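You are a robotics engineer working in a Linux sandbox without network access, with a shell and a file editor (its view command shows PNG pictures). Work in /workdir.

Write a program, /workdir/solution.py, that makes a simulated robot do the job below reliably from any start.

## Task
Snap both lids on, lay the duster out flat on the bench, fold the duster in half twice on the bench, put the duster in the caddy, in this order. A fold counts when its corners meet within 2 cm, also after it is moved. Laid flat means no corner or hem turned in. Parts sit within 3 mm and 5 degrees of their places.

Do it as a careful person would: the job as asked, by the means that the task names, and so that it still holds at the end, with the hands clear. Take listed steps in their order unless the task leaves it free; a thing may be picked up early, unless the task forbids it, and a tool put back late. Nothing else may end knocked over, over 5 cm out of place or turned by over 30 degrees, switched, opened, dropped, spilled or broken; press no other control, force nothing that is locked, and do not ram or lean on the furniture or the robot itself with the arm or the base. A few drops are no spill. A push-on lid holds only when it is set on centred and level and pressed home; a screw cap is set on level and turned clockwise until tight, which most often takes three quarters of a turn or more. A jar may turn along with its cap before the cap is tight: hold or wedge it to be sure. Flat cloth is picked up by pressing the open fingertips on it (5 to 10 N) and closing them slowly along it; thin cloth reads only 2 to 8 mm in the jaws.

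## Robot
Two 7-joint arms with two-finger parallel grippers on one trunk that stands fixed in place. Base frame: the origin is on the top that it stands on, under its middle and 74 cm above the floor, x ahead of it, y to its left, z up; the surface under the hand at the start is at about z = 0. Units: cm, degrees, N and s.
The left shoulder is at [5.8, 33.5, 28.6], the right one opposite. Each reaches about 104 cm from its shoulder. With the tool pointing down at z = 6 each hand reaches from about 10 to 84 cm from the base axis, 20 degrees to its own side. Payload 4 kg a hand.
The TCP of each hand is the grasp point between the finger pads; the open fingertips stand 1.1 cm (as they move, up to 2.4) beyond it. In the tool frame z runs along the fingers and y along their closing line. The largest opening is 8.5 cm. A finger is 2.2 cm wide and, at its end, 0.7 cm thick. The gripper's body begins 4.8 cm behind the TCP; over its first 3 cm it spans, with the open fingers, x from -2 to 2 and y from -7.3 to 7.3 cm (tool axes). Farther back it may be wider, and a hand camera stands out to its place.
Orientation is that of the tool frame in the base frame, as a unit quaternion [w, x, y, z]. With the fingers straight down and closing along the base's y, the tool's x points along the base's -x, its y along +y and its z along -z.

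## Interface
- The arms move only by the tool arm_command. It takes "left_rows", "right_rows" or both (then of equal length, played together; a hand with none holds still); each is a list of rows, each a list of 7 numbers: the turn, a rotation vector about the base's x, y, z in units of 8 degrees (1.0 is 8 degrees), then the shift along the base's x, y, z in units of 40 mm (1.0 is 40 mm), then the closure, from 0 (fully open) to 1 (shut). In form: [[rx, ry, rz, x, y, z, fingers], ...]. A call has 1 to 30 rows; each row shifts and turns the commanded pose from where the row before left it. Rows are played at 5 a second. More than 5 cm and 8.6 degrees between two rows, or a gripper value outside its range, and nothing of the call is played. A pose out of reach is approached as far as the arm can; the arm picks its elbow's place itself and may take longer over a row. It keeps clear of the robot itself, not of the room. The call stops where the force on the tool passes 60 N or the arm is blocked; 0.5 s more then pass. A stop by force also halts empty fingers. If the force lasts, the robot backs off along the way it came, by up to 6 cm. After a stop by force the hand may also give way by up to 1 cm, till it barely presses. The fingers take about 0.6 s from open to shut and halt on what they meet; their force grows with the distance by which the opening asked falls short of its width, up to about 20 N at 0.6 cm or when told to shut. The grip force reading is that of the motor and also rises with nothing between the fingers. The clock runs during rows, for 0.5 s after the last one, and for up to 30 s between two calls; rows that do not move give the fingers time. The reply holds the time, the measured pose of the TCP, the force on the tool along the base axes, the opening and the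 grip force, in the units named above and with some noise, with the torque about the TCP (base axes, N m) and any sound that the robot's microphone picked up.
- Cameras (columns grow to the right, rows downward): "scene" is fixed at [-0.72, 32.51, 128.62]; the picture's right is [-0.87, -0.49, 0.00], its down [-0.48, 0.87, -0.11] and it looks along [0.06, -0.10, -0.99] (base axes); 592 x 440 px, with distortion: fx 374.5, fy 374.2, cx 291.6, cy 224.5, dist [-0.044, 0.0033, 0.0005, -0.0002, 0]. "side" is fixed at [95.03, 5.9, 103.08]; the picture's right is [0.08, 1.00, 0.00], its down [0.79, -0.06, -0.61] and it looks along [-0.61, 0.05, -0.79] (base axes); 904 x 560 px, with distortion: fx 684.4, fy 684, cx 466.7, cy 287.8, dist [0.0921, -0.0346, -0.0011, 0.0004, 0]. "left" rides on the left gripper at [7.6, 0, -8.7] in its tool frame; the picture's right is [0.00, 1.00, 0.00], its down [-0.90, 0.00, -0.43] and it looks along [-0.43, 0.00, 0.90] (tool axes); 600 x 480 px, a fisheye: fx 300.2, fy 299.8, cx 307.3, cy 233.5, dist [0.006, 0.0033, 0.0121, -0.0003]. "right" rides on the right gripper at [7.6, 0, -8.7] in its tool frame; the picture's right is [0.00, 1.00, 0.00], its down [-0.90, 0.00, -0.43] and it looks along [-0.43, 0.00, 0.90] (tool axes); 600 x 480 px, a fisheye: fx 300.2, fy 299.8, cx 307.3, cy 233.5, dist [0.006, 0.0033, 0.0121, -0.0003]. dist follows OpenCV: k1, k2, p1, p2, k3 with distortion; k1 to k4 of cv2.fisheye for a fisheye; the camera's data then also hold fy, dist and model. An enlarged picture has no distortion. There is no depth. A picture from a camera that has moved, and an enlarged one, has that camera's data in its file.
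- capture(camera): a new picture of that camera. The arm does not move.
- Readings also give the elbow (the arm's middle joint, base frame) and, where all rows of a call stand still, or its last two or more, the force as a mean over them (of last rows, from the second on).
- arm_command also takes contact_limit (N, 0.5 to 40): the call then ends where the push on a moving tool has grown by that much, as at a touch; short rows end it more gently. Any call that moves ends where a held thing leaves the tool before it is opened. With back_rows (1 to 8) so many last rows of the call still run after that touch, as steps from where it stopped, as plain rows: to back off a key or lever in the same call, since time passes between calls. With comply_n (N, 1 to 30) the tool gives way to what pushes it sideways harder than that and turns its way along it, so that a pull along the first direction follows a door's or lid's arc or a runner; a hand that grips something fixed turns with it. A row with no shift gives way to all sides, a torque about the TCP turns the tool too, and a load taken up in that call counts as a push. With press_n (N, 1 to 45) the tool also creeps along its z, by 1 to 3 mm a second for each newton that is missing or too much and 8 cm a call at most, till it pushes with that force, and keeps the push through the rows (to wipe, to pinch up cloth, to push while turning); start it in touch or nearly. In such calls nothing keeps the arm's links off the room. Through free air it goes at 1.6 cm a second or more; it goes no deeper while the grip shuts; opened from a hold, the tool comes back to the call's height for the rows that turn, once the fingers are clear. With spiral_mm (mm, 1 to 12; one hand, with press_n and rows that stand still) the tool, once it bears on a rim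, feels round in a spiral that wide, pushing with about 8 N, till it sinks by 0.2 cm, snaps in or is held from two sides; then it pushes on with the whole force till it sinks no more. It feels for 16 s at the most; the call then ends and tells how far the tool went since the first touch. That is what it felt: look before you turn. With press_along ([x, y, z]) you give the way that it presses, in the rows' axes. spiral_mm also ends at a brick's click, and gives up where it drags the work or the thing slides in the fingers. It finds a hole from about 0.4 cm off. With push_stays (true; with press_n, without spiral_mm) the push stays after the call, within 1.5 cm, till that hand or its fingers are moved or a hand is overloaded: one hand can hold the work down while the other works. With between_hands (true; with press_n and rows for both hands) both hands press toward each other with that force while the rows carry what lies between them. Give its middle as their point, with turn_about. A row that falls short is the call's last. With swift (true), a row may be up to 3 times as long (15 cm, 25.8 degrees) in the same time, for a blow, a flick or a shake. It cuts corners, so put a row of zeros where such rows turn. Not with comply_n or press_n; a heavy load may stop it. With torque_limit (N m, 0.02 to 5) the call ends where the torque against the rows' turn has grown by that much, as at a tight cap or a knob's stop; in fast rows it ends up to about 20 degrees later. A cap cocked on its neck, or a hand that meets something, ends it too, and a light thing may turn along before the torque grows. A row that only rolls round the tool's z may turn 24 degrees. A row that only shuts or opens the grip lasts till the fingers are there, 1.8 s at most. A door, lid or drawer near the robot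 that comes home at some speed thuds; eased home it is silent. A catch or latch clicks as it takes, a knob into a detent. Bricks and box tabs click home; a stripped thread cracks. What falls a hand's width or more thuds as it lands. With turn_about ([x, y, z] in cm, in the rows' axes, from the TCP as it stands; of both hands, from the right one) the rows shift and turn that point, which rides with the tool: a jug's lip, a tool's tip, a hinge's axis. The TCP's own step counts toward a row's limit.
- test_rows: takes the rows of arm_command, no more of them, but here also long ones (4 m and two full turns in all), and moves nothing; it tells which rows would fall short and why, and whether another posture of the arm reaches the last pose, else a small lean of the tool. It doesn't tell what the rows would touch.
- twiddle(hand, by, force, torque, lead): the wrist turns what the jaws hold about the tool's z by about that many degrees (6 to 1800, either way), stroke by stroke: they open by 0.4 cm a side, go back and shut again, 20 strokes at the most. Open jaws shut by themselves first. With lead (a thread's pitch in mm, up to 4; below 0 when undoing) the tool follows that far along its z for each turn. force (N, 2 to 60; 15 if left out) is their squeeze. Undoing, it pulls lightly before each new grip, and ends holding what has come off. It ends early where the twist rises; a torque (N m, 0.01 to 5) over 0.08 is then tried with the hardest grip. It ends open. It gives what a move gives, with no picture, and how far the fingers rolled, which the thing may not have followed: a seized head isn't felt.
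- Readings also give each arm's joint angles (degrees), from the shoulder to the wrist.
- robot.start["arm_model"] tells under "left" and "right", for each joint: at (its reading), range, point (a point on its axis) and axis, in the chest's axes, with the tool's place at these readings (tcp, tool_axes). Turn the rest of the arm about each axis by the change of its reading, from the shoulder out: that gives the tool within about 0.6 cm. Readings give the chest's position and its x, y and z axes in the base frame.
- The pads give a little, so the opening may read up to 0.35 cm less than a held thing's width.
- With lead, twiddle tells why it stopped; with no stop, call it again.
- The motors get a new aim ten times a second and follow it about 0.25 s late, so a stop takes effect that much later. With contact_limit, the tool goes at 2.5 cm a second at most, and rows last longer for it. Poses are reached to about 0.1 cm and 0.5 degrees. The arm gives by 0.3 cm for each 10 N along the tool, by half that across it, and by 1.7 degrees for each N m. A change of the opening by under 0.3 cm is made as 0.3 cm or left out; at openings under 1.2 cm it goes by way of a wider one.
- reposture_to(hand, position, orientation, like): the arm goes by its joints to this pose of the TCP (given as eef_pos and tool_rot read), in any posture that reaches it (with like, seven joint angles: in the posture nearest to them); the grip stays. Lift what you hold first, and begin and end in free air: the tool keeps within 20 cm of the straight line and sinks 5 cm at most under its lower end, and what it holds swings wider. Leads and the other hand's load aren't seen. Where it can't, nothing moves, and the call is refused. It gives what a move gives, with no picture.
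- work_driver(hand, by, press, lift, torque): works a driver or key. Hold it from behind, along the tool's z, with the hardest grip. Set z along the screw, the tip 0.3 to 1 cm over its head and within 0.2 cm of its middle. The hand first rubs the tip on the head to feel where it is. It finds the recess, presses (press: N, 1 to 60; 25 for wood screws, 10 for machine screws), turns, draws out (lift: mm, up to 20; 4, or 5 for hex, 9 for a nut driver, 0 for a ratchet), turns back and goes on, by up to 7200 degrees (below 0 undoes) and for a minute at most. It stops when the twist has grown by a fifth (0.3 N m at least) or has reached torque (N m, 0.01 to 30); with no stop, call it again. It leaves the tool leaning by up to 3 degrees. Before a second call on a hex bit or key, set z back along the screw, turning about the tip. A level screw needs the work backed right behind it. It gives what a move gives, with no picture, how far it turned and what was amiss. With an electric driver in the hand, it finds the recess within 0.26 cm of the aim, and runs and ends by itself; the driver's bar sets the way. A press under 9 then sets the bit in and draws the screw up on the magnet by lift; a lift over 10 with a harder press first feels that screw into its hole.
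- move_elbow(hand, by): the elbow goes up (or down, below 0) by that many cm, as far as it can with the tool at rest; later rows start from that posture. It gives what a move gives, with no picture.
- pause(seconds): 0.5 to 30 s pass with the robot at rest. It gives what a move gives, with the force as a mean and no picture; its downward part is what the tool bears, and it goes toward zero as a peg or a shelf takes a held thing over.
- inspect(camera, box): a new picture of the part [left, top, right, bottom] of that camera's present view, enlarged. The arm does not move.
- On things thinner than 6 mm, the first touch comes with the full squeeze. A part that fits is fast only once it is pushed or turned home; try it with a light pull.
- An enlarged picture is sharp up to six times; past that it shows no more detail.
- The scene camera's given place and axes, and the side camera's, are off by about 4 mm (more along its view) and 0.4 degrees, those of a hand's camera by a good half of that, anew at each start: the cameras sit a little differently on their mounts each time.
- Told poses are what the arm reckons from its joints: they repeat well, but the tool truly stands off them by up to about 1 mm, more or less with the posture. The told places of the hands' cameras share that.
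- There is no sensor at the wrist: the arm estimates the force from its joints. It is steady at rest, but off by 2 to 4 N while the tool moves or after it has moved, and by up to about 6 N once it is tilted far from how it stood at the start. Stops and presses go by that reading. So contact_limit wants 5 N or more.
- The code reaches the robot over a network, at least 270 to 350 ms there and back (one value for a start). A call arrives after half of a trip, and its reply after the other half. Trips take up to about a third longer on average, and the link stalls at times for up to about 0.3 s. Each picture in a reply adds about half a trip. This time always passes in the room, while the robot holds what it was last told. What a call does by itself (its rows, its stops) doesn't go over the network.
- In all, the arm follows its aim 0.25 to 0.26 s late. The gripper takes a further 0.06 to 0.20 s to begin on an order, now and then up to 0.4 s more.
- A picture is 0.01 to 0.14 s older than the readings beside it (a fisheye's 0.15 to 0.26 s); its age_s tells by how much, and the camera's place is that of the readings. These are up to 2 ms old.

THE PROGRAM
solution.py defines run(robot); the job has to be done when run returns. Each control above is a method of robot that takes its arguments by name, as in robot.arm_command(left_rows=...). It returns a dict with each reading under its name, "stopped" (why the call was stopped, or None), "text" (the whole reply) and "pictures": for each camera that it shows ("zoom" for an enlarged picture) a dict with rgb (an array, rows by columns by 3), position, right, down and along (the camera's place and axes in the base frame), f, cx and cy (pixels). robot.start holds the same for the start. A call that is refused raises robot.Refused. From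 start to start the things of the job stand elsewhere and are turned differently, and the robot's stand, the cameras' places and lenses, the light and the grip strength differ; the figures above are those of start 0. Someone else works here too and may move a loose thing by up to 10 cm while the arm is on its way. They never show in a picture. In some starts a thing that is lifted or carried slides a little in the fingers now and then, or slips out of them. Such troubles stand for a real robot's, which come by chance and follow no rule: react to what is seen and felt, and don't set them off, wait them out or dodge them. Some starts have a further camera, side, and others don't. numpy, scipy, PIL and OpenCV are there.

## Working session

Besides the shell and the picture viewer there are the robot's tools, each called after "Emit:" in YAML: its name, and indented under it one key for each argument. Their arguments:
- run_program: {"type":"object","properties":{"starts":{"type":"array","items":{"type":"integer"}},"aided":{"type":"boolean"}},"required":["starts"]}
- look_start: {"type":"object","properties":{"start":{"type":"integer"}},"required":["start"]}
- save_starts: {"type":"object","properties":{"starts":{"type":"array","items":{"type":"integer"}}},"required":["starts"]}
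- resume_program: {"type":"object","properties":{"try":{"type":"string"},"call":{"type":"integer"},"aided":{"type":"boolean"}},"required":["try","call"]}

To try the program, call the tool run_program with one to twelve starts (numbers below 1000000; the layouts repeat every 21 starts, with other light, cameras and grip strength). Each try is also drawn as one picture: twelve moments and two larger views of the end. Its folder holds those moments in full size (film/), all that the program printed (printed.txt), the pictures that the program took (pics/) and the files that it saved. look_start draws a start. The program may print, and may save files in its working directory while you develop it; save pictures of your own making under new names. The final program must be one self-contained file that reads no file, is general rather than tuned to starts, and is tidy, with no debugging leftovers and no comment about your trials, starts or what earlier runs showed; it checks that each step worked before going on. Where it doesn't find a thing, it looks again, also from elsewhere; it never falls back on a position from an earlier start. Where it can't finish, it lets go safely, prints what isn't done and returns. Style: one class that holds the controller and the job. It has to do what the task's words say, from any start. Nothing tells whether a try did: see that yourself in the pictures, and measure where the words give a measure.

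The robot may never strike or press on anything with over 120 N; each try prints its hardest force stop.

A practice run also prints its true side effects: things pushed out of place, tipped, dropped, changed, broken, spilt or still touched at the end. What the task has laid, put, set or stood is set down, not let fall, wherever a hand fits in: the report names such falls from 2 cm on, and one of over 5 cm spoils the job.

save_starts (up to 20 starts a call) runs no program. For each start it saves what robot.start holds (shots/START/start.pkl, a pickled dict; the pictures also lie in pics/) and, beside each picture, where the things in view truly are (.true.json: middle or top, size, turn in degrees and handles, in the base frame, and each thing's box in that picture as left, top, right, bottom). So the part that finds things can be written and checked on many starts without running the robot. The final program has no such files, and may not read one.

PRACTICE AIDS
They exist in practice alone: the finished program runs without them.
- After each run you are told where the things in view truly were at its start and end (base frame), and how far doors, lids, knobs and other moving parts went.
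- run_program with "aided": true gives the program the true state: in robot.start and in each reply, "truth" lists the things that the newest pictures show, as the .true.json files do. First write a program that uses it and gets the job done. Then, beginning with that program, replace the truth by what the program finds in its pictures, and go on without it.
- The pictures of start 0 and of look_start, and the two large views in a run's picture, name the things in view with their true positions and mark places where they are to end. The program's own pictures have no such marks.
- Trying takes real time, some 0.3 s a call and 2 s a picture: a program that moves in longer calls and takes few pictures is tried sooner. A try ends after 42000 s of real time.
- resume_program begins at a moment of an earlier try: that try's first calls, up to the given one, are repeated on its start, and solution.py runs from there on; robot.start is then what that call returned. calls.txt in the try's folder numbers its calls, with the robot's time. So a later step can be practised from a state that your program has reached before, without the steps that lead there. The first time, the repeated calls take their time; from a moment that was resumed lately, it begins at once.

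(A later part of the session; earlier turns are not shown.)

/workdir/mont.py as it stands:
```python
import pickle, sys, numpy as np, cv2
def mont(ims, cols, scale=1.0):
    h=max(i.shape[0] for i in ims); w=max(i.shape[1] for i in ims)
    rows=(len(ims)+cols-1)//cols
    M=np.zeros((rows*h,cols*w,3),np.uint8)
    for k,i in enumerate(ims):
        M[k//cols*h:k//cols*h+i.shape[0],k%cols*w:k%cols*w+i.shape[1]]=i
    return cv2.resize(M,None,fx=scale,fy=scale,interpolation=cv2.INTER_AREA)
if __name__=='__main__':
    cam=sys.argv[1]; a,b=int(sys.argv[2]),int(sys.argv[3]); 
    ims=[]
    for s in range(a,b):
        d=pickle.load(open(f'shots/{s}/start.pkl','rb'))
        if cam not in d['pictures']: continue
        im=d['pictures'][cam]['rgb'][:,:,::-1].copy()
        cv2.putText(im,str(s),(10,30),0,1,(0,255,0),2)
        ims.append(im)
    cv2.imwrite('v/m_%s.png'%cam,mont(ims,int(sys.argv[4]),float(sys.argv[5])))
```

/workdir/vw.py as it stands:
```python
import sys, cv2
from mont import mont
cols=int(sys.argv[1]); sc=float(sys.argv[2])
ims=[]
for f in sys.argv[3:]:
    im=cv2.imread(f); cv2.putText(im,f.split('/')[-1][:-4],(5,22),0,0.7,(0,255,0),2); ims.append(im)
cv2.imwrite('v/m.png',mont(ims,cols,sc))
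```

View /workdir/v/m.png

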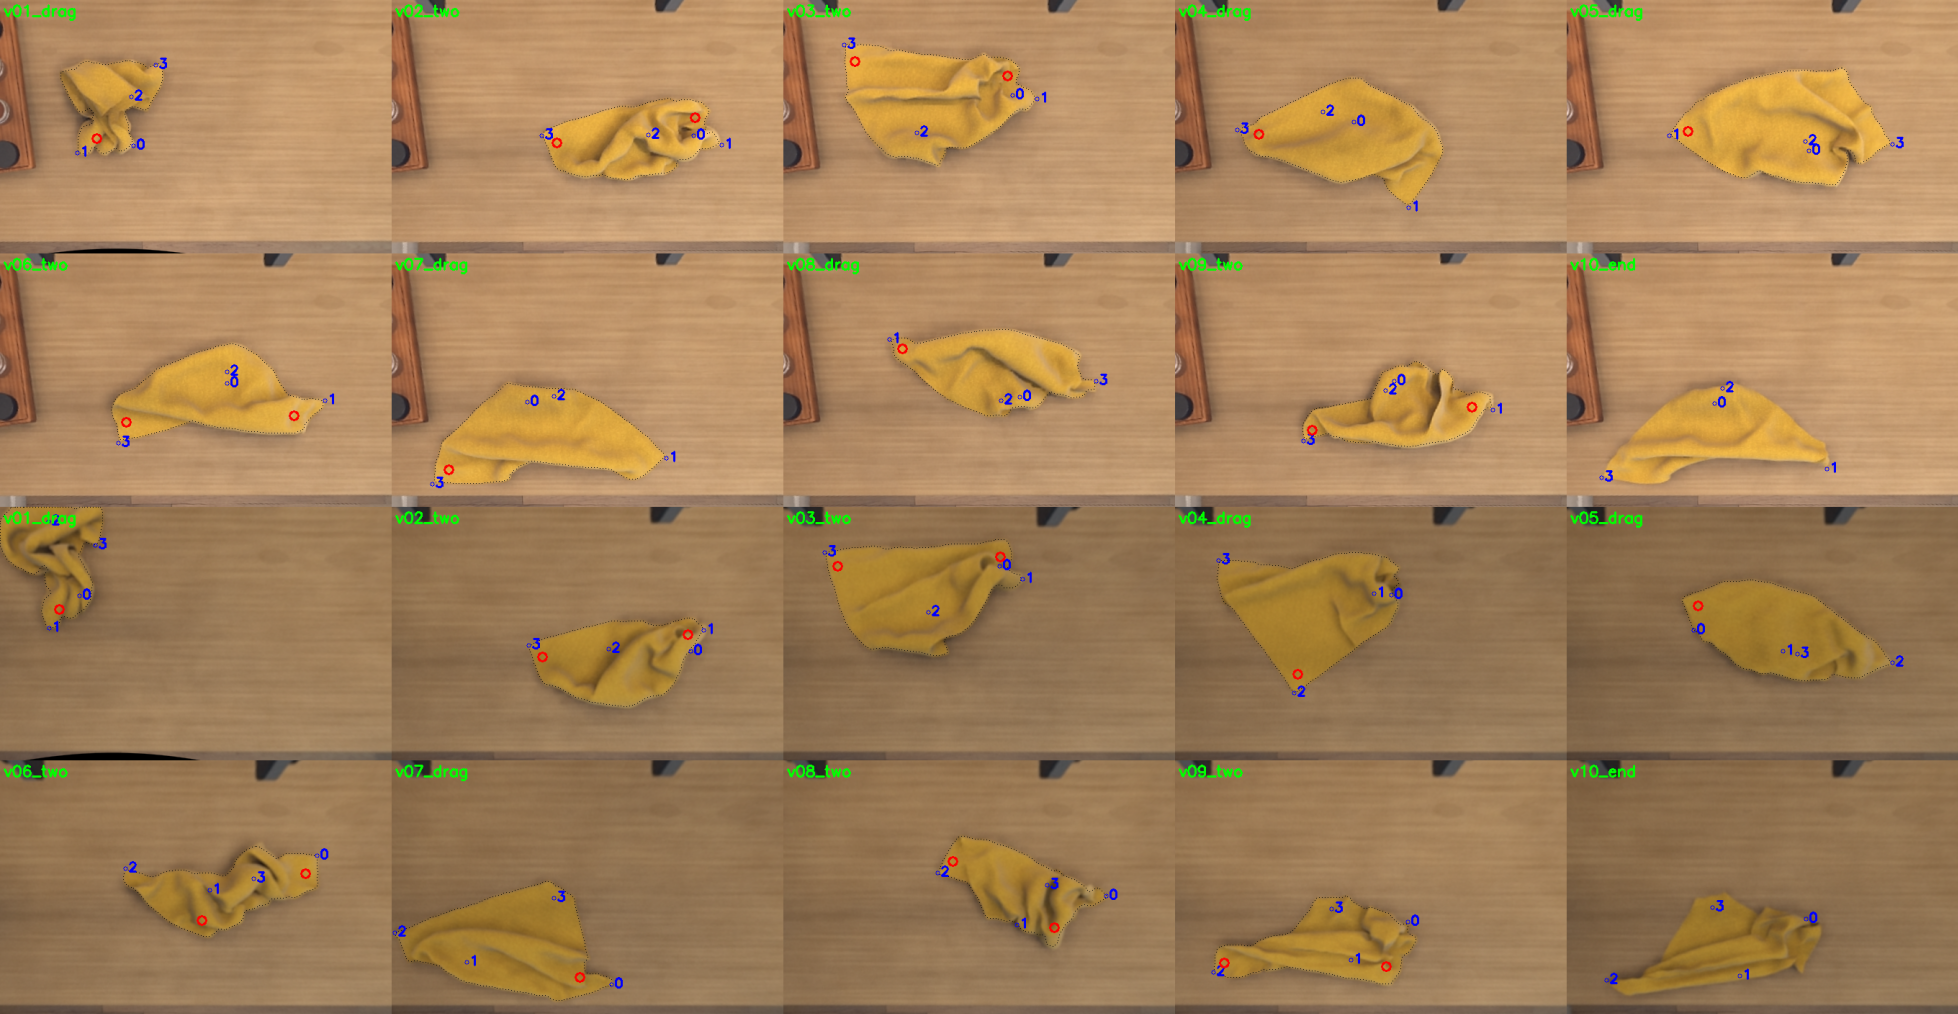

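```bash
cd /workdir && for s in 6 13 16; do echo == $s; grep VAR runs/014_start$s/log.txt; sed -n '/^FLAT/,$p' runs/014_start$s/log.txt | grep -v '^  \. ' | sed -e 's/np.float64//g' | cut -c1-230; done; grep -h -B3 -A1 -i 'stop' runs/014_start9/log.txt runs/014_start3/log.txt | cut -c1-330
```

```text
== 6
VAR {'force': 7.0, 'close': 0.8, 'slack': 0.6, 'tries': 9, 'corner': 1.2, 'hem': 1.3, 'inside': 4.2, 'letgo': 'reverse'} 3.8606913247855665
FLAT at 238.7
DUSTER pinched own [[24.4, 34.3, 0.1], [51.6, 35.4, 1.6], [54.4, 4.2, 0.1], [26.3, 2.7, 0.1]] open 0.9 top 1.7 sides 27.3 31.4 28.1 31.7 diag 42.5 41.4
PINCH {'left': (0, 0.24, 35.6), 'right': (0, 0.24, 36.2)}
SYM {'force': 8.0, 'close': 0.45, 'press_n': False} 3.4 1.5 before {'l': 0.0, 'r': 0.0} after {'l': 0.1, 'r': 0.4} [0.24, 0.24]
DUSTER reversed own [[24.3, 34.0, 0.1], [52.0, 35.3, 1.4], [54.9, 4.6, 0.1], [26.2, 2.6, 0.1]] open 0.91 top 1.4 sides 27.8 30.9 28.8 31.5 diag 42.4 41.7
DUSTER pinched own [[25.2, 34.5, 0.1], [50.8, 35.6, 1.6], [54.1, 4.5, 0.1], [26.7, 2.8, 0.1]] open 0.87 top 2.2 sides 25.7 31.3 27.5 31.7 diag 41.7 40.7
PINCH {'left': (0, 0.24, 35.7), 'right': (0, 0.2, 36.0)}
SYM {'force': 8.0, 'close': 0.45, 'press_n': False} 4.6 2.6 before {'l': 0.0, 'r': 0.0} after {'l': -0.2, 'r': -0.3} [0.24, 0.2]
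DUSTER reversed own [[25.3, 34.4, 0.1], [50.9, 35.6, 1.5], [55.6, 5.1, 0.1], [26.6, 2.8, 0.1]] open 0.89 top 1.7 sides 25.7 30.9 29.1 31.6 diag 42.1 40.8
DUSTER look own [[25.3, 34.4, 0.1], [50.9, 35.6, 1.5], [55.6, 5.1, 0.1], [26.6, 2.8, 0.1]] open 0.89 top 1.7 sides 25.7 30.9 29.1 31.6 diag 42.1 40.8
PLAN 0 [1. 0.]
DUSTER pinched own [[24.9, 33.9, 0.1], [51.2, 35.5, 1.5], [54.4, 4.6, 0.1], [27.4, 2.4, 0.1]] open 0.87 top 3.3 sides 26.4 31.1 27.1 31.6 diag 41.6 40.8
PINCH {'left': (0, 0.24, 35.9), 'right': (0, 0.24, 35.1)}
DUSTER hang own [[30.8, 34.7, 2.5], [31.1, 34.4, 2.7], [28.8, 3.2, 2.5], [28.7, 3.5, 2.3]] open 0.1 top 17.8 sides 0.5 31.3 0.4 31.3 diag 31.6 31.0
DUSTER laid own [[33.4, 35.2, 0.1], [34.8, 34.9, 0.1], [34.8, 3.4, 0.1], [33.6, 3.5, 0.2]] open 0.47 top 2.8 sides 1.4 31.5 1.2 31.7 diag 31.8 31.4
DUSTER slid own [[36.6, 35.0, 0.1], [38.2, 34.7, 0.1], [38.4, 3.1, 0.1], [37.1, 3.3, 0.2]] open 0.49 top 3.2 sides 1.6 31.6 1.3 31.7 diag 32.0 31.4
FOLD 1 True 7.0
SIDES [32.5 15.4 32.3 15.9]
PLAN 41 [ 0. -1.]
DUSTER pinched own [[35.9, 33.0, 0.1], [38.6, 33.9, 0.2], [39.7, 4.1, 0.1], [37.3, 5.1, 0.1]] open 0.46 top 4.4 sides 2.8 29.8 2.6 27.9 diag 29.1 28.8
PINCH {'left': (6, 0.2, 35.7), 'right': (4, 0.24, 36.0)}
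FOLD 2 False 7.0
SIDES [32.2 15.7 31.5 16.3]
== 13
VAR {'force': 7.0, 'close': 0.8, 'slack': 0.6, 'tries': 9, 'corner': 1.2, 'hem': 1.3, 'inside': 4.2, 'letgo': 'reverse'} -4.0
FLAT at 207.2
DUSTER pinched own [[50.8, -4.4, 0.1], [26.3, -4.9, 0.4], [24.3, 26.4, 0.1], [51.7, 27.2, 0.1]] open 0.84 top 2.0 sides 24.5 31.4 27.4 31.6 diag 40.6 40.9
PINCH {'left': (0, 0.24, 33.8), 'right': (0, 0.29, 34.0)}
SYM {'force': 5.0, 'close': 0.45, 'press_n': True} 5.8 2.6 before {'l': 0.0, 'r': -0.0} after {'l': -1.7, 'r': 0.1} [0.24, 0.29]
DUSTER reversed own [[51.2, -4.2, 0.1], [24.1, -4.5, 0.2], [23.5, 26.7, 0.1], [52.4, 27.1, 0.1]] open 0.91 top 2.8 sides 27.1 31.2 28.9 31.3 diag 41.5 42.4
DUSTER pinched own [[51.6, -3.5, 0.1], [27.4, -5.4, 0.4], [23.4, 25.7, 0.1], [50.1, 28.0, 0.1]] open 0.83 top 2.8 sides 24.3 31.4 26.8 31.5 diag 40.6 40.4
PINCH {'left': (0, 0.2, 32.0), 'right': (0, 0.24, 30.1)}
SYM {'force': 5.0, 'close': 1.0, 'press_n': True} 5.8 2.6 before {'l': -0.0, 'r': -0.0} after {'l': -2.4, 'r': 3.7} [0.2, 0.24]
DUSTER reversed own [[51.6, -3.5, 0.1], [26.1, -5.1, 0.1], [23.2, 25.8, 0.1], [51.4, 27.8, 0.1]] open 0.87 top 2.5 sides 25.6 31.0 28.3 31.3 diag 40.8 41.5
DUSTER look own [[51.6, -3.5, 0.1], [26.1, -5.1, 0.1], [23.2, 25.8, 0.1], [51.4, 27.8, 0.1]] open 0.87 top 2.5 sides 25.6 31.0 28.3 31.3 diag 40.8 41.5
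PLAN 0 [1. 0.]
DUSTER pinched own [[50.2, -4.0, 0.1], [27.9, -5.9, 0.4], [22.8, 25.1, 0.1], [49.7, 27.5, 0.1]] open 0.81 top 3.2 sides 22.4 31.4 27.0 31.5 diag 40.0 39.9
PINCH {'left': (0, 0.24, 39.7), 'right': (0, 0.29, 39.3)}
DUSTER hang own [[30.0, -4.1, 3.7], [28.9, -5.0, 4.3], [29.2, 25.6, 1.2], [31.4, 27.2, 3.8]] open 0.12 top 17.8 sides 1.5 30.8 3.8 31.3 diag 29.8 32.3
DUSTER laid own [[36.0, -4.2, 0.1], [34.8, -5.4, 0.4], [31.9, 25.9, 0.1], [36.3, 27.3, 0.1]] open 0.47 top 1.8 sides 1.7 31.4 4.6 31.5 diag 30.4 32.7
DUSTER slid own [[39.4, -4.3, 0.1], [38.0, -5.5, 0.3], [34.8, 25.7, 0.1], [39.9, 27.4, 0.1]] open 0.52 top 2.8 sides 1.9 31.4 5.4 31.7 diag 30.4 33.0
FOLD 1 True 11.0
SIDES [13.7 30.7 17.7 33.4]
PLAN 29 [-0.  1.]
DUSTER pinched own [[41.1, -3.3, 0.3], [38.8, -4.4, 0.2], [34.5, 23.1, 0.1], [41.1, 26.0, 0.1]] open 0.48 top 3.6 sides 2.6 27.8 7.2 29.3 diag 27.2 30.5
PINCH {'left': (5, 0.24, 40.0), 'right': (4, 0.33, 6.4)}
FOLD 2 False 11.0
SIDES [30.8 14.4 30.3 19.2]
== 16
VAR {'force': 7.0, 'close': 0.8, 'slack': 0.6, 'tries': 9, 'corner': 1.2, 'hem': 1.3, 'inside': 3.2, 'letgo': 'reverse'} 10.689728910370285
FLAT at 226.2
DUSTER pinched own [[24.5, 41.5, 0.1], [51.5, 41.7, 1.1], [53.9, 10.9, 0.1], [26.4, 9.9, 0.3]] open 0.87 top 2.0 sides 27.0 30.9 27.5 31.7 diag 42.4 40.5
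PINCH {'left': (0, 0.23, 22.4), 'right': (0, 0.55, 2.3)}
SYM {'force': 5.0, 'close': 0.45, 'press_n': False} 4.6 2.6 before {'l': 0.0, 'r': -0.0} after {'l': -0.3, 'r': 0.1} [0.23, 0.55]
DUSTER reversed own [[24.3, 41.3, 0.1], [52.4, 41.6, 0.5], [54.7, 11.2, 0.1], [26.1, 9.9, 0.3]] open 0.9 top 1.7 sides 28.1 30.5 28.6 31.5 diag 42.8 41.2
DUSTER pinched own [[24.4, 41.6, 0.1], [51.5, 41.8, 1.0], [53.4, 10.9, 0.1], [26.2, 10.0, 0.3]] open 0.88 top 2.3 sides 27.1 31.0 27.2 31.7 diag 42.2 40.6
PINCH {'left': (0, 0.23, 9.6), 'right': (0, 0.27, 10.0)}
SYM {'force': 12.0, 'close': 1.0, 'press_n': False} 4.6 2.6 before {'l': 0.0, 'r': -0.0} after {'l': -0.8, 'r': -1.2} [0.23, 0.27]
DUSTER reversed own [[24.2, 41.3, 0.1], [52.2, 42.0, 0.5], [55.2, 11.6, 0.1], [25.9, 9.9, 0.3]] open 0.91 top 1.5 sides 28.0 30.6 29.3 31.4 diag 42.9 41.5
DUSTER look own [[24.2, 41.3, 0.1], [52.2, 42.0, 0.5], [55.2, 11.6, 0.1], [25.9, 9.9, 0.3]] open 0.91 top 1.5 sides 28.0 30.6 29.3 31.4 diag 42.9 41.5
PLAN 0 [1. 0.]
DUSTER pinched own [[24.6, 41.3, 0.1], [51.5, 42.0, 1.0], [54.2, 11.1, 0.1], [26.6, 9.7, 0.3]] open 0.87 top 3.3 sides 26.9 31.0 27.6 31.7 diag 42.3 40.8
PINCH {'left': (0, 0.23, 21.4), 'right': (0, 0.23, 21.3)}
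DUSTER hang own [[30.2, 41.9, 2.3], [30.3, 41.0, 2.7], [29.7, 10.1, 2.3], [29.4, 10.6, 2.3]] open 0.09 top 17.9 sides 1.0 30.9 0.6 31.3 diag 31.8 30.4
DUSTER laid own [[33.4, 42.0, 0.1], [35.1, 41.3, 0.1], [34.7, 9.9, 0.2], [33.6, 10.6, 0.4]] open 0.46 top 2.8 sides 1.8 31.4 1.3 31.4 diag 32.1 30.7
DUSTER slid own [[36.5, 41.8, 0.1], [38.4, 41.1, 0.1], [38.2, 9.6, 0.1], [37.1, 10.3, 0.4]] open 0.48 top 3.1 sides 2.0 31.5 1.3 31.5 diag 32.2 30.8
FOLD 1 True 7.0
SIDES [32.3 14.3 31.5 15.9]
FOLD 2 False 7.0
SIDES [32.4 14.4 31.6 15.9]
DUSTER pinched own [[39.3, 30.7, 0.1], [37.6, 6.7, 0.4], [37.7, 33.5, 0.2], [36.0, 43.9, 0.7]] open 0.34 top 4.7 sides 24.1 26.8 10.5 13.6 diag 3.2 37.2
PINCH {'left': (0, 0.2, 30.9), 'right': (0, 0.33, 8.9)}
  . t=84.3 (294s) L [18.4, 29.0, 31.2] y-90 l6 F[0, 0, -2] w0.2 g30.8 R [18.3, 1.7, 31.1] y-90 l0 F[2, 0, 0] w0.29 g8.8 
  . t=87.6 (310s) L [18.5, 32.8, 31.2] y-90 l6 F[1, -2, 0] w0.2 g30.7 R [18.4, -2.1, 31.0] y-90 l0 F[2, 3, 0] w0.33 g8.6 {'contact_limit': 5} stopped in row 12 (right hand): the force on the tool changed by as much as was asked; the commanded pose now lies on the row's line, as far along as the tool got
SPAN 27.4 7.0 [ 0.8 -2.   0.3] [1.6 3.3 0. ]
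--
DUSTER look own [[42.4, 8.5, 0.1], [45.5, -7.6, 2.9], [33.9, 14.3, 0.1], [49.9, 29.9, 0.4]] open 0.53 top 4.4 sides 16.6 24.9 22.3 22.7 diag 10.3 37.8
SHAPE 527 faults 20.17 30.99 drags 0 edges [1.6, 4.7, 5.4]
PLAN 44 [-1. -0.]
  . t=114.5 (382s) L [36.7, 15.6, 3.7] y-244 l0 F[0, 1, 1] w4.64 g0.0 R [46.5, -4.1, 4.4] y-64 l0 F[3, -1, 2] w4.91 g0.2 stops so far: 1, the hardest at 87 N | stopped in row 12 (right hand): the force on the tool passed its limit at 87 N (the readings are from after the stop); the commanded pose is now the measured one
  . t=118.8 (389s) L [38.5, 17.9, 35.1] y-180 l0 F[0, -1, 0] w8.52 g0.0 R [37.9, -19.0, 25.9] y-65 l0 F[3, 0, 0] w8.48 g0.0 stops so far: 1, the hardest at 87 N
DUSTER look own [[42.4, 8.5, 0.1], [45.4, -7.8, 2.8], [33.9, 14.4, 0.1], [49.9, 29.9, 0.4]] open 0.53 top 4.4 sides 16.8 25.1 22.3 22.7 diag 10.3 38.0
SHAPE 530 faults 18.23 29.54 drags 0 edges [1.3, 4.7, 5.3]
PLAN 44 [-1. -0.]
  . t=123.2 (395s) L [37.2, 15.4, 2.9] y-245 l0 F[1, -1, -1] w4.64 g0.0 R [46.4, -4.0, 4.3] y-65 l0 F[-3, -3, 30] w4.91 g8.9 OFF1.4 stops so far: 1, the hardest at 87 N
  . t=124.7 (402s) L [37.2, 15.4, 2.5] y-245 l0 F[1, -1, 0] w4.64 g0.0 R [46.3, -4.2, 2.6] y-65 l0 F[-2, -3, 8] w4.97 g3.2 stops so far: 1, the hardest at 87 N
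  . t=125.8 (407s) L [37.2, 15.4, 2.3] y-245 l0 F[0, 0, 6] w4.64 g1.0 R [46.4, -4.1, 2.4] y-65 l0 F[-1, -3, 9] w4.91 g1.0 stops so far: 1, the hardest at 87 N
  . t=126.8 (411s) R [46.6, -4.0, 2.3] y-65 l0 F[-1, -3, 13] w5.01 g2.8 OFF0.7 stops so far: 1, the hardest at 87 N
  . t=127.8 (415s) R [46.9, -3.9, 2.2] y-65 l0 F[3, -2, 15] w5.08 g2.8 OFF1.0 stops so far: 1, the hardest at 87 N
  . t=129.1 (420s) R [46.8, -3.9, 1.7] y-65 l0 F[4, 0, 16] w5.08 g3.9 OFF0.9 stops so far: 1, the hardest at 87 N
  . t=130.1 (424s) R [46.8, -3.9, 1.6] y-65 l0 F[4, -1, 21] w5.24 g7.2 OFF1.2 stops so far: 1, the hardest at 87 N
  . t=132.9 (438s) L [39.3, 16.3, 2.6] y-245 l0 F[0, 0, 7] w0.33 g5.0 R [48.5, -3.1, 1.3] y-65 l0 F[-3, -2, 13] w4.8 g6.4 OFF0.6 stops so far: 1, the hardest at 87 N
  . t=134.7 (447s) L [39.2, 16.4, 4.3] y-245 l0 F[-1, 1, 0] w0.33 g4.9 R [48.4, -3.2, 2.8] y-65 l0 F[2, -1, 0] w0.75 g0.0 stops so far: 1, the hardest at 87 N
DUSTER pinched own [[42.3, 8.4, 0.1], [48.6, -5.3, 1.4], [38.0, 16.5, 0.7], [49.5, 29.6, 0.1]] open 0.49 top 4.3 sides 15.1 24.3 17.4 22.4 diag 9.2 34.9
PINCH {'left': (0, 0.33, 4.9), 'right': (0, 0.75, 0.0)}
  . t=138.9 (465s) L [56.1, 25.8, 31.2] y-270 l10 F[0, 2, -1] w0.33 g4.2 R [56.0, 4.4, 31.1] y-90 l4 F[2, -1, 0] w0.2 g4.0 stops so far: 1, the hardest at 87 N
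  . t=141.7 (477s) L [56.1, 28.6, 31.2] y-270 l10 F[0, 0, 1] w0.33 g5.0 R [56.0, 1.7, 31.1] y-90 l4 F[1, 0, 0] w0.08 g0.1 {'contact_limit': 5} stops so far: 1, the hardest at 87 N | stopped in row 9 (right hand): the force on the tool changed by as much as was asked; the commanded pose now lies on the row's line, as far along as
SPAN 21.7 4.8 [ 0.5 -0.2  0.8] [1.  0.5 0.5]
DUSTER hang own [[60.1, 35.1, -7.4], [57.5, 32.9, 6.0], [56.3, 30.1, 27.1], [49.0, 38.2, 8.5]] open 0.16 top 30.8 sides 13.8 21.3 21.6 19.6 diag 35.1 10.3
  . t=146.6 (498s) L [28.0, 28.1, 2.8] y-270 l14 F[0, 0, 4] w0.36 g5.1 R [28.0, 2.2, 2.4] y-90 l0 F[2, -1, 3] w0.04 g0.1 stops so far: 1, the hardest at 87 N
SLIP ['left']
  . t=149.8 (513s) R [38.1, -18.9, 25.9] y-90 l0 F[2, 0, 0] w8.48 g0.1 stops so far: 1, the hardest at 87 N
  . t=154.8 (533s) L [37.9, 35.8, 3.6] y-270 l0 F[1, -1, 0] w0.33 g4.9 stops so far: 1, the hardest at 87 N
  . t=158.2 (540s) L [38.0, 35.9, 3.3] y-270 l0 F[1, -1, 0] w5.56 g0.1 stops so far: 1, the hardest at 87 N
  . t=159.9 (542s) L [38.0, 35.8, 13.1] y-270 l0 F[0, 0, 0] w5.56 g0.1 stops so far: 1, the hardest at 87 N
  . t=164.3 (544s) L [38.5, 17.8, 35.0] y-180 l0 F[1, 0, 0] w8.28 g0.0 R [38.1, -19.0, 26.0] y-90 l0 F[2, 0, 0] w8.48 g0.1 stops so far: 1, the hardest at 87 N
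DUSTER look own [[42.0, 9.1, 0.2], [40.0, 12.9, 1.9], [36.8, 36.1, 0.3], [37.5, 22.8, 0.3]] open 0.34 top 3.5 sides 4.6 23.5 13.3 14.4 diag 27.5 10.3
SHAPE 318 faults 3.73 19.3 drags 0 edges [3.3, 4.6, 8.4]
  . t=168.2 (548s) L [41.4, 8.2, 2.7] y-210 l0 F[2, 1, 1] w5.64 g0.1 stops so far: 1, the hardest at 87 N
  . t=169.2 (552s) L [41.5, 8.2, 2.3] y-210 l0 F[1, 0, 2] w5.64 g0.3 stops so far: 1, the hardest at 87 N
  . t=170.2 (555s) L [41.5, 8.2, 2.2] y-210 l0 F[0, 1, 7] w5.68 g0.9 stops so far: 1, the hardest at 87 N
  . t=178.2 (592s) L [41.5, 8.0, 2.7] y-210 l0 F[0, 0, 7] w0.72 g11.3 OFF0.5 stops so far: 1, the hardest at 87 N
  . t=179.5 (602s) L [41.5, 8.2, 4.3] y-210 l0 F[1, 0, -2] w0.6 g8.2 stops so far: 1, the hardest at 87 N
DUSTER pinched own [[45.0, 8.8, 0.6], [40.1, 11.6, 2.9], [38.0, 34.6, 0.3], [37.9, 21.7, 0.3]] open 0.32 top 4.1 sides 6.1 23.2 12.9 14.7 diag 26.7 10.7
PINCH {'left': (0, 0.6, 8.2)}
  . t=186.5 (627s) L [38.0, 29.5, 29.3] y-90 l0 F[0, 0, -1] w0.36 g30.6 stops so far: 1, the hardest at 87 N
  . t=190.3 (641s) L [38.1, 41.8, 3.0] y-90 l0 F[0, -2, 9] w0.36 g31.1 stops so far: 1, the hardest at 87 N
  . t=194.1 (655s) L [38.0, 41.8, 2.4] y-90 l0 F[0, 1, 2] w5.53 g0.5 stops so far: 1, the hardest at 87 N
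  . t=195.9 (659s) L [38.0, 41.8, 13.1] y-90 l0 F[0, -1, 0] w5.53 g0.1 stops so far: 1, the hardest at 87 N
  . t=199.6 (662s) L [38.6, 17.8, 35.1] y-180 l0 F[0, 1, 0] w8.52 g0.0 R [38.1, -19.0, 26.0] y-90 l0 F[2, 0, 0] w8.48 g0.1 stops so far: 1, the hardest at 87 N
DUSTER look own [[42.4, 47.2, 0.1], [34.8, 39.3, 0.1], [34.9, 20.3, 4.4], [40.2, 31.4, 0.7]] open 0.29 top 4.4 sides 11.0 19.5 12.8 16.0 diag 28.3 9.6
SHAPE 269 faults 2.57 19.5 drags 1 edges [7.3, 7.7, 8.7]
  . t=204.3 (667s) L [33.7, 22.6, 2.8] y-103 l0 F[0, -2, 1] w5.6 g0.3 stops so far: 1, the hardest at 87 N
  . t=205.3 (670s) L [33.8, 22.5, 2.4] y-103 l0 F[0, -1, 0] w5.6 g0.1 stops so far: 1, the hardest at 87 N
  . t=206.3 (672s) L [33.8, 22.5, 2.2] y-103 l0 F[-1, -2, 6] w5.64 g1.3 stops so far: 1, the hardest at 87 N
  . t=214.2 (705s) L [33.8, 22.6, 2.6] y-103 l0 F[-2, 0, 8] w0.56 g6.5 stops so far: 1, the hardest at 87 N
  . t=215.5 (710s) L [33.8, 22.5, 4.4] y-103 l0 F[1, 1, 0] w0.56 g6.4 stops so far: 1, the hardest at 87 N
DUSTER pinched own [[42.4, 47.2, 0.1], [34.8, 39.3, 0.1], [33.7, 20.3, 5.1], [39.9, 31.0, 0.7]] open 0.27 top 5.1 sides 11.0 19.7 13.1 16.4 diag 28.7 9.8
PINCH {'left': (0, 0.56, 6.4)}
  . t=222.3 (733s) L [38.1, 14.7, 37.4] y-270 l0 F[0, 0, 1] w0.48 g4.0 stops so far: 1, the hardest at 87 N
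  . t=227.4 (751s) L [38.1, 41.8, 2.8] y-270 l0 F[-1, 1, 4] w0.44 g3.4 stops so far: 1, the hardest at 87 N
  . t=229.8 (764s) L [38.2, 41.8, 2.3] y-270 l0 F[-1, 2, 0] w5.53 g0.1 stops so far: 1, the hardest at 87 N
  . t=231.6 (772s) L [38.2, 41.8, 13.1] y-270 l0 F[-1, 1, 0] w5.53 g0.0 stops so far: 1, the hardest at 87 N
  . t=235.3 (774s) L [38.7, 17.8, 35.0] y-180 l0 F[0, 0, 0] w8.52 g0.1 R [38.0, -19.0, 26.0] y-90 l0 F[3, 0, 0] w8.48 g0.0 stops so far: 1, the hardest at 87 N
DUSTER look own [[35.9, 17.1, 0.1], [42.1, 36.4, 0.6], [37.6, 43.5, 3.7], [37.9, 36.0, 0.8]] open 0.21 top 5.5 sides 20.3 9.0 8.0 19.0 diag 26.7 4.2
SHAPE 211 faults 4.91 23.33 drags 2 edges [3.3, 3.4, 7.5]
PLAN 45 [-1.  0.]
  . t=240.2 (782s) L [35.7, 41.3, 2.9] y-266 l0 F[0, -1, 2] w4.64 g0.0 R [37.1, 19.2, 2.8] y-86 l0 F[2, -1, 0] w4.6 g0.0 stops so far: 1, the hardest at 87 N
  . t=241.2 (787s) L [35.8, 41.3, 2.7] y-266 l0 F[0, 0, 5] w4.64 g0.6 R [37.1, 19.2, 2.5] y-86 l0 F[3, 0, 2] w4.6 g0.0 stops so far: 1, the hardest at 87 N
  . t=242.2 (793s) L [35.9, 41.3, 2.6] y-266 l0 F[0, -1, 7] w4.68 g0.6 OFF0.5 R [37.1, 19.2, 2.4] y-86 l0 F[4, 0, 4] w4.6 g0.4 stops so far: 1, the hardest at 87 N
  . t=243.2 (798s) R [37.1, 19.2, 2.4] y-86 l0 F[3, -1, 5] w4.6 g0.3 stops so far: 1, the hardest at 87 N
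  . t=244.3 (803s) L [35.9, 41.4, 2.6] y-266 l0 F[0, -2, 8] w4.68 g1.6 OFF0.5 stops so far: 1, the hardest at 87 N
  . t=246.5 (816s) L [38.0, 41.5, 2.8] y-266 l0 F[-3, 1, 10] w0.36 g6.2 R [39.4, 19.5, 2.6] y-86 l0 F[-1, -1, 4] w0.29 g4.8 stops so far: 1, the hardest at 87 N
  . t=247.7 (824s) L [38.0, 41.5, 4.4] y-266 l0 F[-1, -2, 1] w0.36 g5.5 R [39.3, 19.3, 4.3] y-86 l0 F[3, 0, -2] w0.29 g4.5 stops so far: 1, the hardest at 87 N
DUSTER pinched own [[39.4, 17.2, 2.0], [42.3, 36.5, 0.4], [38.0, 41.2, 4.8], [37.6, 36.0, 1.0]] open 0.19 top 6.7 sides 19.6 7.7 6.5 18.9 diag 24.2 4.8
PINCH {'left': (0, 0.36, 5.5), 'right': (0, 0.29, 4.5)}
  . t=252.0 (847s) L [56.3, 26.1, 31.1] y-270 l10 F[-1, 0, -1] w0.36 g6.2 R [56.2, 4.2, 31.1] y-90 l4 F[2, 0, 1] w0.29 g4.4 stops so far: 1, the hardest at 87 N
  . t=255.2 (867s) L [56.4, 30.6, 31.1] y-270 l10 F[0, -1, 0] w0.36 g5.6 R [56.1, -0.4, 31.1] y-90 l4 F[4, 0, 0] w0.29 g4.7 {'contact_limit': 5} stops so far: 1, the hardest at 87 N
SPAN 22.3 8.3 [-0.5 -1.3 -0.2] [3.9 0.2 0. ]
DUSTER hang own [[56.1, -2.3, 28.7], [57.2, 18.6, 14.1], [56.3, 30.4, 31.5], [54.8, 21.1, 17.2]] open 0.17 top 32.4 sides 25.5 21.0 17.1 26.1 diag 32.8 4.6
  . t=260.1 (899s) L [28.3, 30.1, 2.9] y-270 l18 F[1, 0, 9] w0.36 g6.0 R [28.1, 0.1, 2.6] y-90 l0 F[2, 0, 8] w0.29 g4.2 stops so far: 1, the hardest at 87 N
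DUSTER laid own [[28.0, -2.0, 0.3], [35.2, 17.8, 0.1], [28.2, 29.8, 3.2], [31.7, 20.6, 0.3]] open 0.24 top 4.3 sides 21.1 14.2 10.3 22.9 diag 31.9 4.5
  . t=267.3 (943s) L [25.6, 30.0, 2.5] y-270 l18 F[0, 1, 5] w5.53 g0.8 R [25.4, 0.1, 2.2] y-90 l0 F[3, -2, 5] w5.56 g1.0 stops so far: 1, the hardest at 87 N
  . t=269.1 (950s) L [25.5, 30.1, 13.1] y-270 l18 F[0, 0, 1] w5.49 g0.0 R [25.4, 0.1, 13.0] y-90 l0 F[2, 0, 0] w5.53 g0.1 stops so far: 1, the hardest at 87 N
STUCK the duster is not spread out flat
  . t=274.3 (955s) L [38.9, 16.0, 35.1] y-180 l0 F[0, 0, 0] w8.52 g0.0 R [38.0, -19.0, 26.0] y-90 l0 F[1, 0, 0] w8.52 g0.0 stops so far: 1, the hardest at 87 N
DUSTER  own [[25.7, -2.6, 0.1], [35.3, 17.8, 0.1], [27.9, 35.5, 3.6], [31.7, 20.5, 0.3]] open 0.28 top 4.1 sides 22.5 19.5 15.8 23.9 diag 38.3 4.5
--
DUSTER pinched own [[38.5, 30.2, 0.1], [29.4, 14.0, 2.0], [41.6, 33.2, 0.3], [38.1, 42.9, 0.1]] open 0.3 top 4.4 sides 18.7 22.8 10.3 12.7 diag 4.3 30.2
PINCH {'left': (0, 0.3, 6.0), 'right': (0, 0.41, 28.0)}
  . t=69.3 (189s) L [18.4, 23.0, 31.0] y-90 l0 F[2, 0, 1] w0.3 g6.2 R [18.4, 0.0, 31.0] y-90 l0 F[1, 0, -1] w0.41 g28.6 
  . t=72.1 (206s) L [18.5, 25.5, 31.0] y-90 l0 F[1, -3, 1] w0.3 g6.1 R [18.4, -2.4, 30.9] y-90 l0 F[1, 2, 0] w0.41 g27.9 {'contact_limit': 5} stopped in row 9 (left hand): the force on the tool changed by as much as was asked; the commanded pose now lies on the row's line, as far along as the tool got
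SPAN 22.8 4.5 [ 0.9 -2.6  1.1] [0.9 2.3 0. ]
--
DUSTER pinched own [[28.4, 11.0, 0.6], [54.0, 0.5, 3.2], [43.7, 21.0, 0.1], [37.9, 29.0, 0.1]] open 0.48 top 3.7 sides 27.8 23.2 9.9 20.4 diag 18.3 32.9
PINCH {'left': (0, 0.22, 27.6), 'right': (0, 0.3, 27.7)}
  . t=207.4 (632s) L [56.1, 23.4, 31.1] y-270 l4 F[1, -1, 1] w0.22 g27.5 R [56.1, -0.5, 31.1] y-90 l0 F[-1, 0, 1] w0.3 g28.0 
  . t=209.9 (642s) L [56.0, 25.2, 31.3] y-270 l4 F[1, -4, 1] w0.22 g28.1 R [56.0, -2.3, 31.2] y-90 l0 F[0, 2, 0] w0.3 g27.8 {'contact_limit': 5} stopped in row 8 (left hand): the force on the tool changed by as much as was asked; the commanded pose now lies on the row's line, as far along as the tool got
SPAN 24.0 3.0 [ 0.6 -3.9  0.7] [ 0.3  1.6 -0.5]
--
DUSTER pinched own [[23.0, 26.2, 0.1], [25.2, -3.1, 1.6], [47.0, -3.6, 0.5], [47.0, 27.0, 0.3]] open 0.75 top 3.3 sides 29.4 21.8 30.6 24.0 diag 38.3 37.2
PINCH {'left': (0, 0.3, 7.1), 'right': (0, 0.22, 28.3)}
  . t=240.7 (713s) L [18.4, 25.4, 30.9] y-270 l0 F[1, 0, -1] w0.3 g7.1 R [18.5, -2.4, 31.0] y-90 l0 F[2, -1, 1] w0.22 g27.7 
  . t=242.5 (718s) L [18.5, 26.1, 31.0] y-270 l0 F[2, -4, 2] w0.3 g6.7 R [18.5, -3.1, 31.0] y-90 l0 F[2, 2, 1] w0.22 g27.8 {'contact_limit': 5} stopped in row 4 (left hand): the force on the tool changed by as much as was asked; the commanded pose now lies on the row's line, as far along as the tool got
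SPAN 27.5 1.2 [ 1.5 -3.7  2.4] [1.6 1.6 1. ]
DUSTER hang own [[16.8, 26.4, 1.7], [15.3, -3.1, 2.6], [19.2, -4.7, 27.1], [18.9, 27.2, 26.9]] open 0.07 top 30.0 sides 29.6 24.9 31.9 25.3 diag 40.2 39.0
  . t=248.3 (735s) L [55.3, 25.7, 2.8] y-270 l0 F[2, -2, 5] w0.3 g6.7 R [55.3, -2.8, 2.7] y-90 l0 F[0, -1, 2] w0.22 g28.2 stops so far: 1, the hardest at 60 N | stopped in row 23 (right hand): the force on the tool passed its limit at 60 N (the readings are from after the stop); the commanded pose is now the measured one
SLIP ['left', 'right']
  . t=249.4 (740s) L [55.2, 25.7, 3.8] y-270 l0 F[1, -1, 0] w0.3 g6.8 R [55.2, -2.8, 4.0] y-90 l0 F[0, -1, 1] w0.22 g27.7 stops so far: 1, the hardest at 60 N
  . t=251.9 (746s) L [55.2, 25.7, 3.4] y-270 l0 F[0, 1, -1] w5.51 g0.1 R [55.2, -2.8, 3.6] y-90 l0 F[0, 0, 1] w5.48 g0.1 stops so far: 1, the hardest at 60 N
  . t=254.4 (748s) L [55.2, 25.7, 12.8] y-270 l0 F[1, -2, 1] w5.51 g0.1 R [55.2, -2.8, 12.9] y-90 l0 F[0, -1, 0] w5.48 g0.1 stops so far: 1, the hardest at 60 N
  . t=260.1 (751s) L [38.4, 14.1, 34.9] y-180 l0 F[0, -1, 1] w8.32 g0.1 R [38.0, -19.0, 26.0] y-90 l0 F[0, 0, 0] w8.51 g0.0 stops so far: 1, the hardest at 60 N
DUSTER look own [[29.9, 26.4, 0.2], [31.1, -3.5, 2.5], [56.6, -3.8, -4.5], [58.5, 24.6, -2.0]] open 0.87 top 2.5 sides 30.0 26.4 28.6 28.7 diag 40.6 39.5
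SHAPE 865 faults 1.32 4.85 drags 0 edges [0.4, 0.8, 1.2]
PLAN 0 [ 1. -0.]
  . t=265.3 (756s) L [55.0, 24.2, 2.8] y-274 l0 F[2, -1, 2] w4.62 g0.1 R [53.3, -2.2, 2.9] y-94 l0 F[-1, 0, 1] w4.62 g0.0 stops so far: 1, the hardest at 60 N
  . t=266.3 (758s) L [55.0, 24.2, 2.3] y-274 l0 F[2, -1, 1] w4.62 g0.0 R [53.2, -2.2, 2.5] y-94 l0 F[-1, -1, 1] w4.62 g0.0 stops so far: 1, the hardest at 60 N
  . t=267.5 (761s) L [55.0, 24.3, 2.3] y-274 l0 F[3, -1, 6] w4.66 g0.6 R [53.3, -2.2, 2.4] y-94 l0 F[-2, -1, 4] w4.62 g0.3 stops so far: 1, the hardest at 60 N
  . t=269.1 (769s) L [55.0, 24.3, 2.2] y-274 l0 F[2, -1, 9] w4.66 g1.1 R [53.3, -2.2, 2.4] y-94 l0 F[-3, -1, 7] w4.62 g1.2 stops so far: 1, the hardest at 60 N
  . t=271.4 (782s) L [52.9, 24.4, 2.5] y-274 l0 F[5, -1, 10] w0.3 g6.7 R [51.2, -2.0, 2.6] y-94 l0 F[1, -2, 7] w0.48 g3.6 OFF0.5 stops so far: 1, the hardest at 60 N
  . t=273.3 (792s) L [52.6, 24.4, 4.0] y-274 l0 F[2, 0, 2] w0.3 g6.5 R [50.9, -2.1, 4.1] y-94 l0 F[0, -1, 0] w0.22 g28.1 stops so far: 1, the hardest at 60 N
DUSTER pinched own [[30.4, 26.8, 0.1], [31.2, -3.5, 2.5], [56.6, -4.2, 0.1], [56.9, 25.1, -0.1]] open 0.83 top 3.3 sides 30.4 25.5 29.3 26.6 diag 40.6 38.5
PINCH {'left': (0, 0.3, 6.5), 'right': (0, 0.22, 28.1)}
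  . t=278.4 (818s) L [18.3, 24.9, 30.9] y-270 l0 F[1, -1, 2] w0.3 g5.9 R [18.4, -1.7, 31.1] y-90 l0 F[1, -1, 0] w0.22 g28.1 stops so far: 1, the hardest at 60 N
  . t=280.1 (826s) L [18.3, 25.5, 31.0] y-270 l0 F[0, -3, 1] w0.3 g6.5 R [18.4, -2.3, 31.0] y-90 l0 F[0, 2, 1] w0.22 g27.7 {'contact_limit': 5} stops so far: 1, the hardest at 60 N | stopped in row 4 (right hand): the force on the tool changed by as much as was asked; the commanded pose now lies on the row's line, as far along a
SPAN 26.5 0.7 [-0.2 -3.   0.9] [-0.3  1.7  0.7]
DUSTER hang own [[17.0, 25.8, 5.2], [16.3, -3.9, 7.3], [18.5, -3.8, 22.9], [18.7, 27.5, 24.0]] open 0.08 top 30.1 sides 29.8 15.8 31.3 19.0 diag 34.5 35.6
  . t=285.7 (856s) L [55.3, 25.0, 2.6] y-270 l0 F[1, -1, 7] w0.3 g6.2 R [55.3, -2.0, 2.8] y-90 l0 F[-1, 0, 9] w0.22 g27.9 stops so far: 1, the hardest at 60 N
DUSTER laid own [[34.5, 25.3, 0.1], [37.8, -4.6, 2.4], [54.8, -3.7, 0.0], [53.8, 26.8, 0.1]] open 0.7 top 2.5 sides 30.2 17.2 30.5 19.4 diag 35.4 35.3
  . t=288.0 (869s) L [57.9, 25.1, 2.2] y-270 l0 F[0, -1, 7] w5.59 g1.8 R [58.0, -2.2, 2.2] y-90 l0 F[-2, -1, 5] w5.51 g1.6 stops so far: 1, the hardest at 60 N
  . t=289.9 (880s) L [57.9, 25.1, 13.0] y-270 l0 F[2, -1, 1] w5.51 g0.0 R [58.0, -2.2, 13.1] y-90 l0 F[0, 0, 0] w5.44 g0.1 stops so far: 1, the hardest at 60 N
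  . t=294.0 (885s) L [33.1, 23.1, 3.1] y-180 l6 F[3, -1, 2] w0.0 g22.4 R [32.9, -0.1, 3.1] y-180 l0 F[0, -1, 0] w0.0 g22.5 stops so far: 1, the hardest at 60 N
  . t=295.1 (886s) L [33.1, 23.1, 2.8] y-180 l6 F[1, -1, 3] w0.0 g22.5 R [32.9, -0.1, 2.6] y-180 l0 F[0, -1, 0] w0.0 g22.3 stops so far: 1, the hardest at 60 N
  . t=296.3 (888s) L [33.1, 23.1, 2.5] y-180 l6 F[0, 1, 4] w0.0 g22.4 R [32.9, -0.1, 2.4] y-180 l0 F[-1, -1, 4] w0.0 g22.0 stops so far: 1, the hardest at 60 N
  . t=297.4 (889s) L [33.1, 23.1, 2.5] y-180 l6 F[-1, 1, 8] w0.0 g22.4 stops so far: 1, the hardest at 60 N
  . t=300.0 (893s) L [25.8, 23.0, 2.5] y-180 l6 F[5, -3, 8] w0.0 g23.3 R [25.4, -0.1, 2.4] y-180 l0 F[3, 0, 4] w0.0 g22.6 stops so far: 1, the hardest at 60 N
  . t=302.0 (896s) L [25.5, 23.1, 13.0] y-180 l6 F[0, -1, 0] w0.0 g22.6 R [25.4, -0.2, 13.0] y-180 l0 F[0, 0, 0] w0.0 g22.7 stops so far: 1, the hardest at 60 N
  . t=305.7 (899s) L [38.4, 14.1, 35.0] y-180 l0 F[2, -1, -2] w8.51 g0.0 R [38.0, -19.2, 26.1] y-180 l0 F[-1, 0, 1] w8.51 g0.1 stops so far: 1, the hardest at 60 N
DUSTER look own [[34.5, 24.4, 0.1], [39.4, -5.4, 2.4], [56.7, -3.7, -0.1], [55.1, 27.4, 0.5]] open 0.74 top 2.4 sides 30.3 17.6 31.1 20.8 diag 35.8 36.4
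SHAPE 691 faults 1.0 12.35 drags 0 edges [0.7, 1.0, 2.6]
PLAN 0 [1. 0.]
  . t=311.0 (906s) L [56.4, 25.7, 2.8] y-275 l0 F[0, -1, 2] w4.59 g0.0 R [53.8, -3.2, 2.9] y-95 l0 F[0, -1, 1] w4.55 g0.0 stops so far: 1, the hardest at 60 N
  . t=312.1 (909s) L [56.3, 25.8, 2.4] y-275 l0 F[-1, -2, 2] w4.59 g0.1 R [53.7, -3.2, 2.5] y-95 l0 F[-1, -1, 1] w4.55 g0.0 stops so far: 1, the hardest at 60 N
  . t=313.2 (914s) L [56.3, 25.7, 2.3] y-275 l0 F[0, 0, 5] w4.62 g1.2 R [53.8, -3.1, 2.4] y-95 l0 F[-2, -2, 5] w4.59 g0.9 stops so far: 1, the hardest at 60 N
  . t=314.2 (919s) L [56.4, 25.7, 2.3] y-275 l0 F[-1, 0, 9] w4.66 g1.7 R [53.8, -3.1, 2.4] y-95 l0 F[-1, -2, 7] w4.59 g0.8 stops so far: 1, the hardest at 60 N
  . t=316.7 (932s) L [54.2, 25.9, 2.6] y-275 l0 F[3, -1, 9] w0.22 g10.8 OFF0.5 R [51.6, -2.9, 2.6] y-95 l0 F[3, -1, 6] w0.3 g6.7 stops so far: 1, the hardest at 60 N
  . t=318.0 (941s) L [54.1, 26.0, 4.2] y-275 l0 F[1, -2, 0] w0.18 g9.2 R [51.4, -3.0, 4.2] y-95 l0 F[0, 0, -1] w0.3 g7.3 stops so far: 1, the hardest at 60 N
DUSTER pinched own [[34.8, 24.4, 0.1], [39.4, -5.4, 2.2], [55.9, -2.1, -7.7], [52.8, 26.2, 0.1]] open 0.68 top 3.2 sides 30.2 19.5 29.5 18.1 diag 34.8 34.4
PINCH {'left': (0, 0.18, 9.2), 'right': (0, 0.3, 7.3)}
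  . t=323.1 (966s) L [18.3, 26.0, 31.0] y-270 l0 F[2, -1, 1] w0.18 g9.6 R [18.2, -3.0, 31.2] y-90 l0 F[0, -1, 0] w0.3 g7.2 stops so far: 1, the hardest at 60 N
  . t=325.0 (977s) L [18.3, 27.2, 31.1] y-270 l0 F[0, -5, 0] w0.18 g9.6 R [18.3, -4.1, 31.1] y-90 l0 F[0, 3, 0] w0.3 g7.2 {'contact_limit': 5} stops so far: 1, the hardest at 60 N | stopped in row 5 (left hand): the force on the tool changed by as much as was asked; the commanded pose now lies on the row's line, as far along as 
SPAN 28.7 1.9 [ 0.4 -4.8  0.1] [-0.2  2.7  0.4]
DUSTER hang own [[16.2, 21.7, 10.2], [17.0, -5.4, 15.5], [19.1, -1.0, 16.5], [19.3, 27.9, 20.7]] open 0.13 top 29.9 sides 27.6 5.0 29.2 12.6 diag 23.7 33.8
  . t=330.1 (1001s) L [47.5, 26.8, 2.7] y-270 l0 F[0, -2, 9] w0.18 g9.8 R [47.6, -3.8, 2.8] y-90 l0 F[-2, 2, 9] w0.3 g7.4 stops so far: 1, the hardest at 60 N
DUSTER laid own [[36.7, 22.2, 0.1], [40.6, -6.3, 1.6], [44.5, -1.5, 0.2], [45.4, 28.5, 0.1]] open 0.4 top 3.2 sides 28.8 6.3 30.0 10.7 diag 25.0 35.2
  . t=332.5 (1012s) L [50.2, 27.0, 2.2] y-270 l0 F[-1, 0, 7] w5.59 g1.0 R [50.3, -4.0, 2.2] y-90 l0 F[-3, 0, 5] w5.62 g0.2 stops so far: 1, the hardest at 60 N
  . t=334.4 (1018s) L [50.2, 27.0, 12.9] y-270 l0 F[2, 0, 3] w5.51 g0.2 R [50.2, -4.0, 13.0] y-90 l0 F[0, 1, 0] w5.51 g0.0 stops so far: 1, the hardest at 60 N
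STUCK the duster is not spread out flat
  . t=339.1 (1021s) L [38.5, 16.1, 34.9] y-180 l0 F[2, -2, 0] w8.51 g0.0 R [38.0, -19.2, 26.0] y-90 l0 F[0, 0, 0] w8.51 g0.1 stops so far: 1, the hardest at 60 N
DUSTER  own [[36.0, 21.1, 0.4], [45.1, -7.2, 2.4], [47.8, -2.2, 0.2], [50.7, 28.6, 0.1]] open 0.52 top 2.4 sides 29.8 6.1 30.9 16.5 diag 26.1 36.3
```

```bash
cd /workdir && python3 vw.py 5 0.72 runs/014_start6/v*.png runs/014_start13/v*.png  runs/014_start16/v*.png
```

```text
(no output)
```

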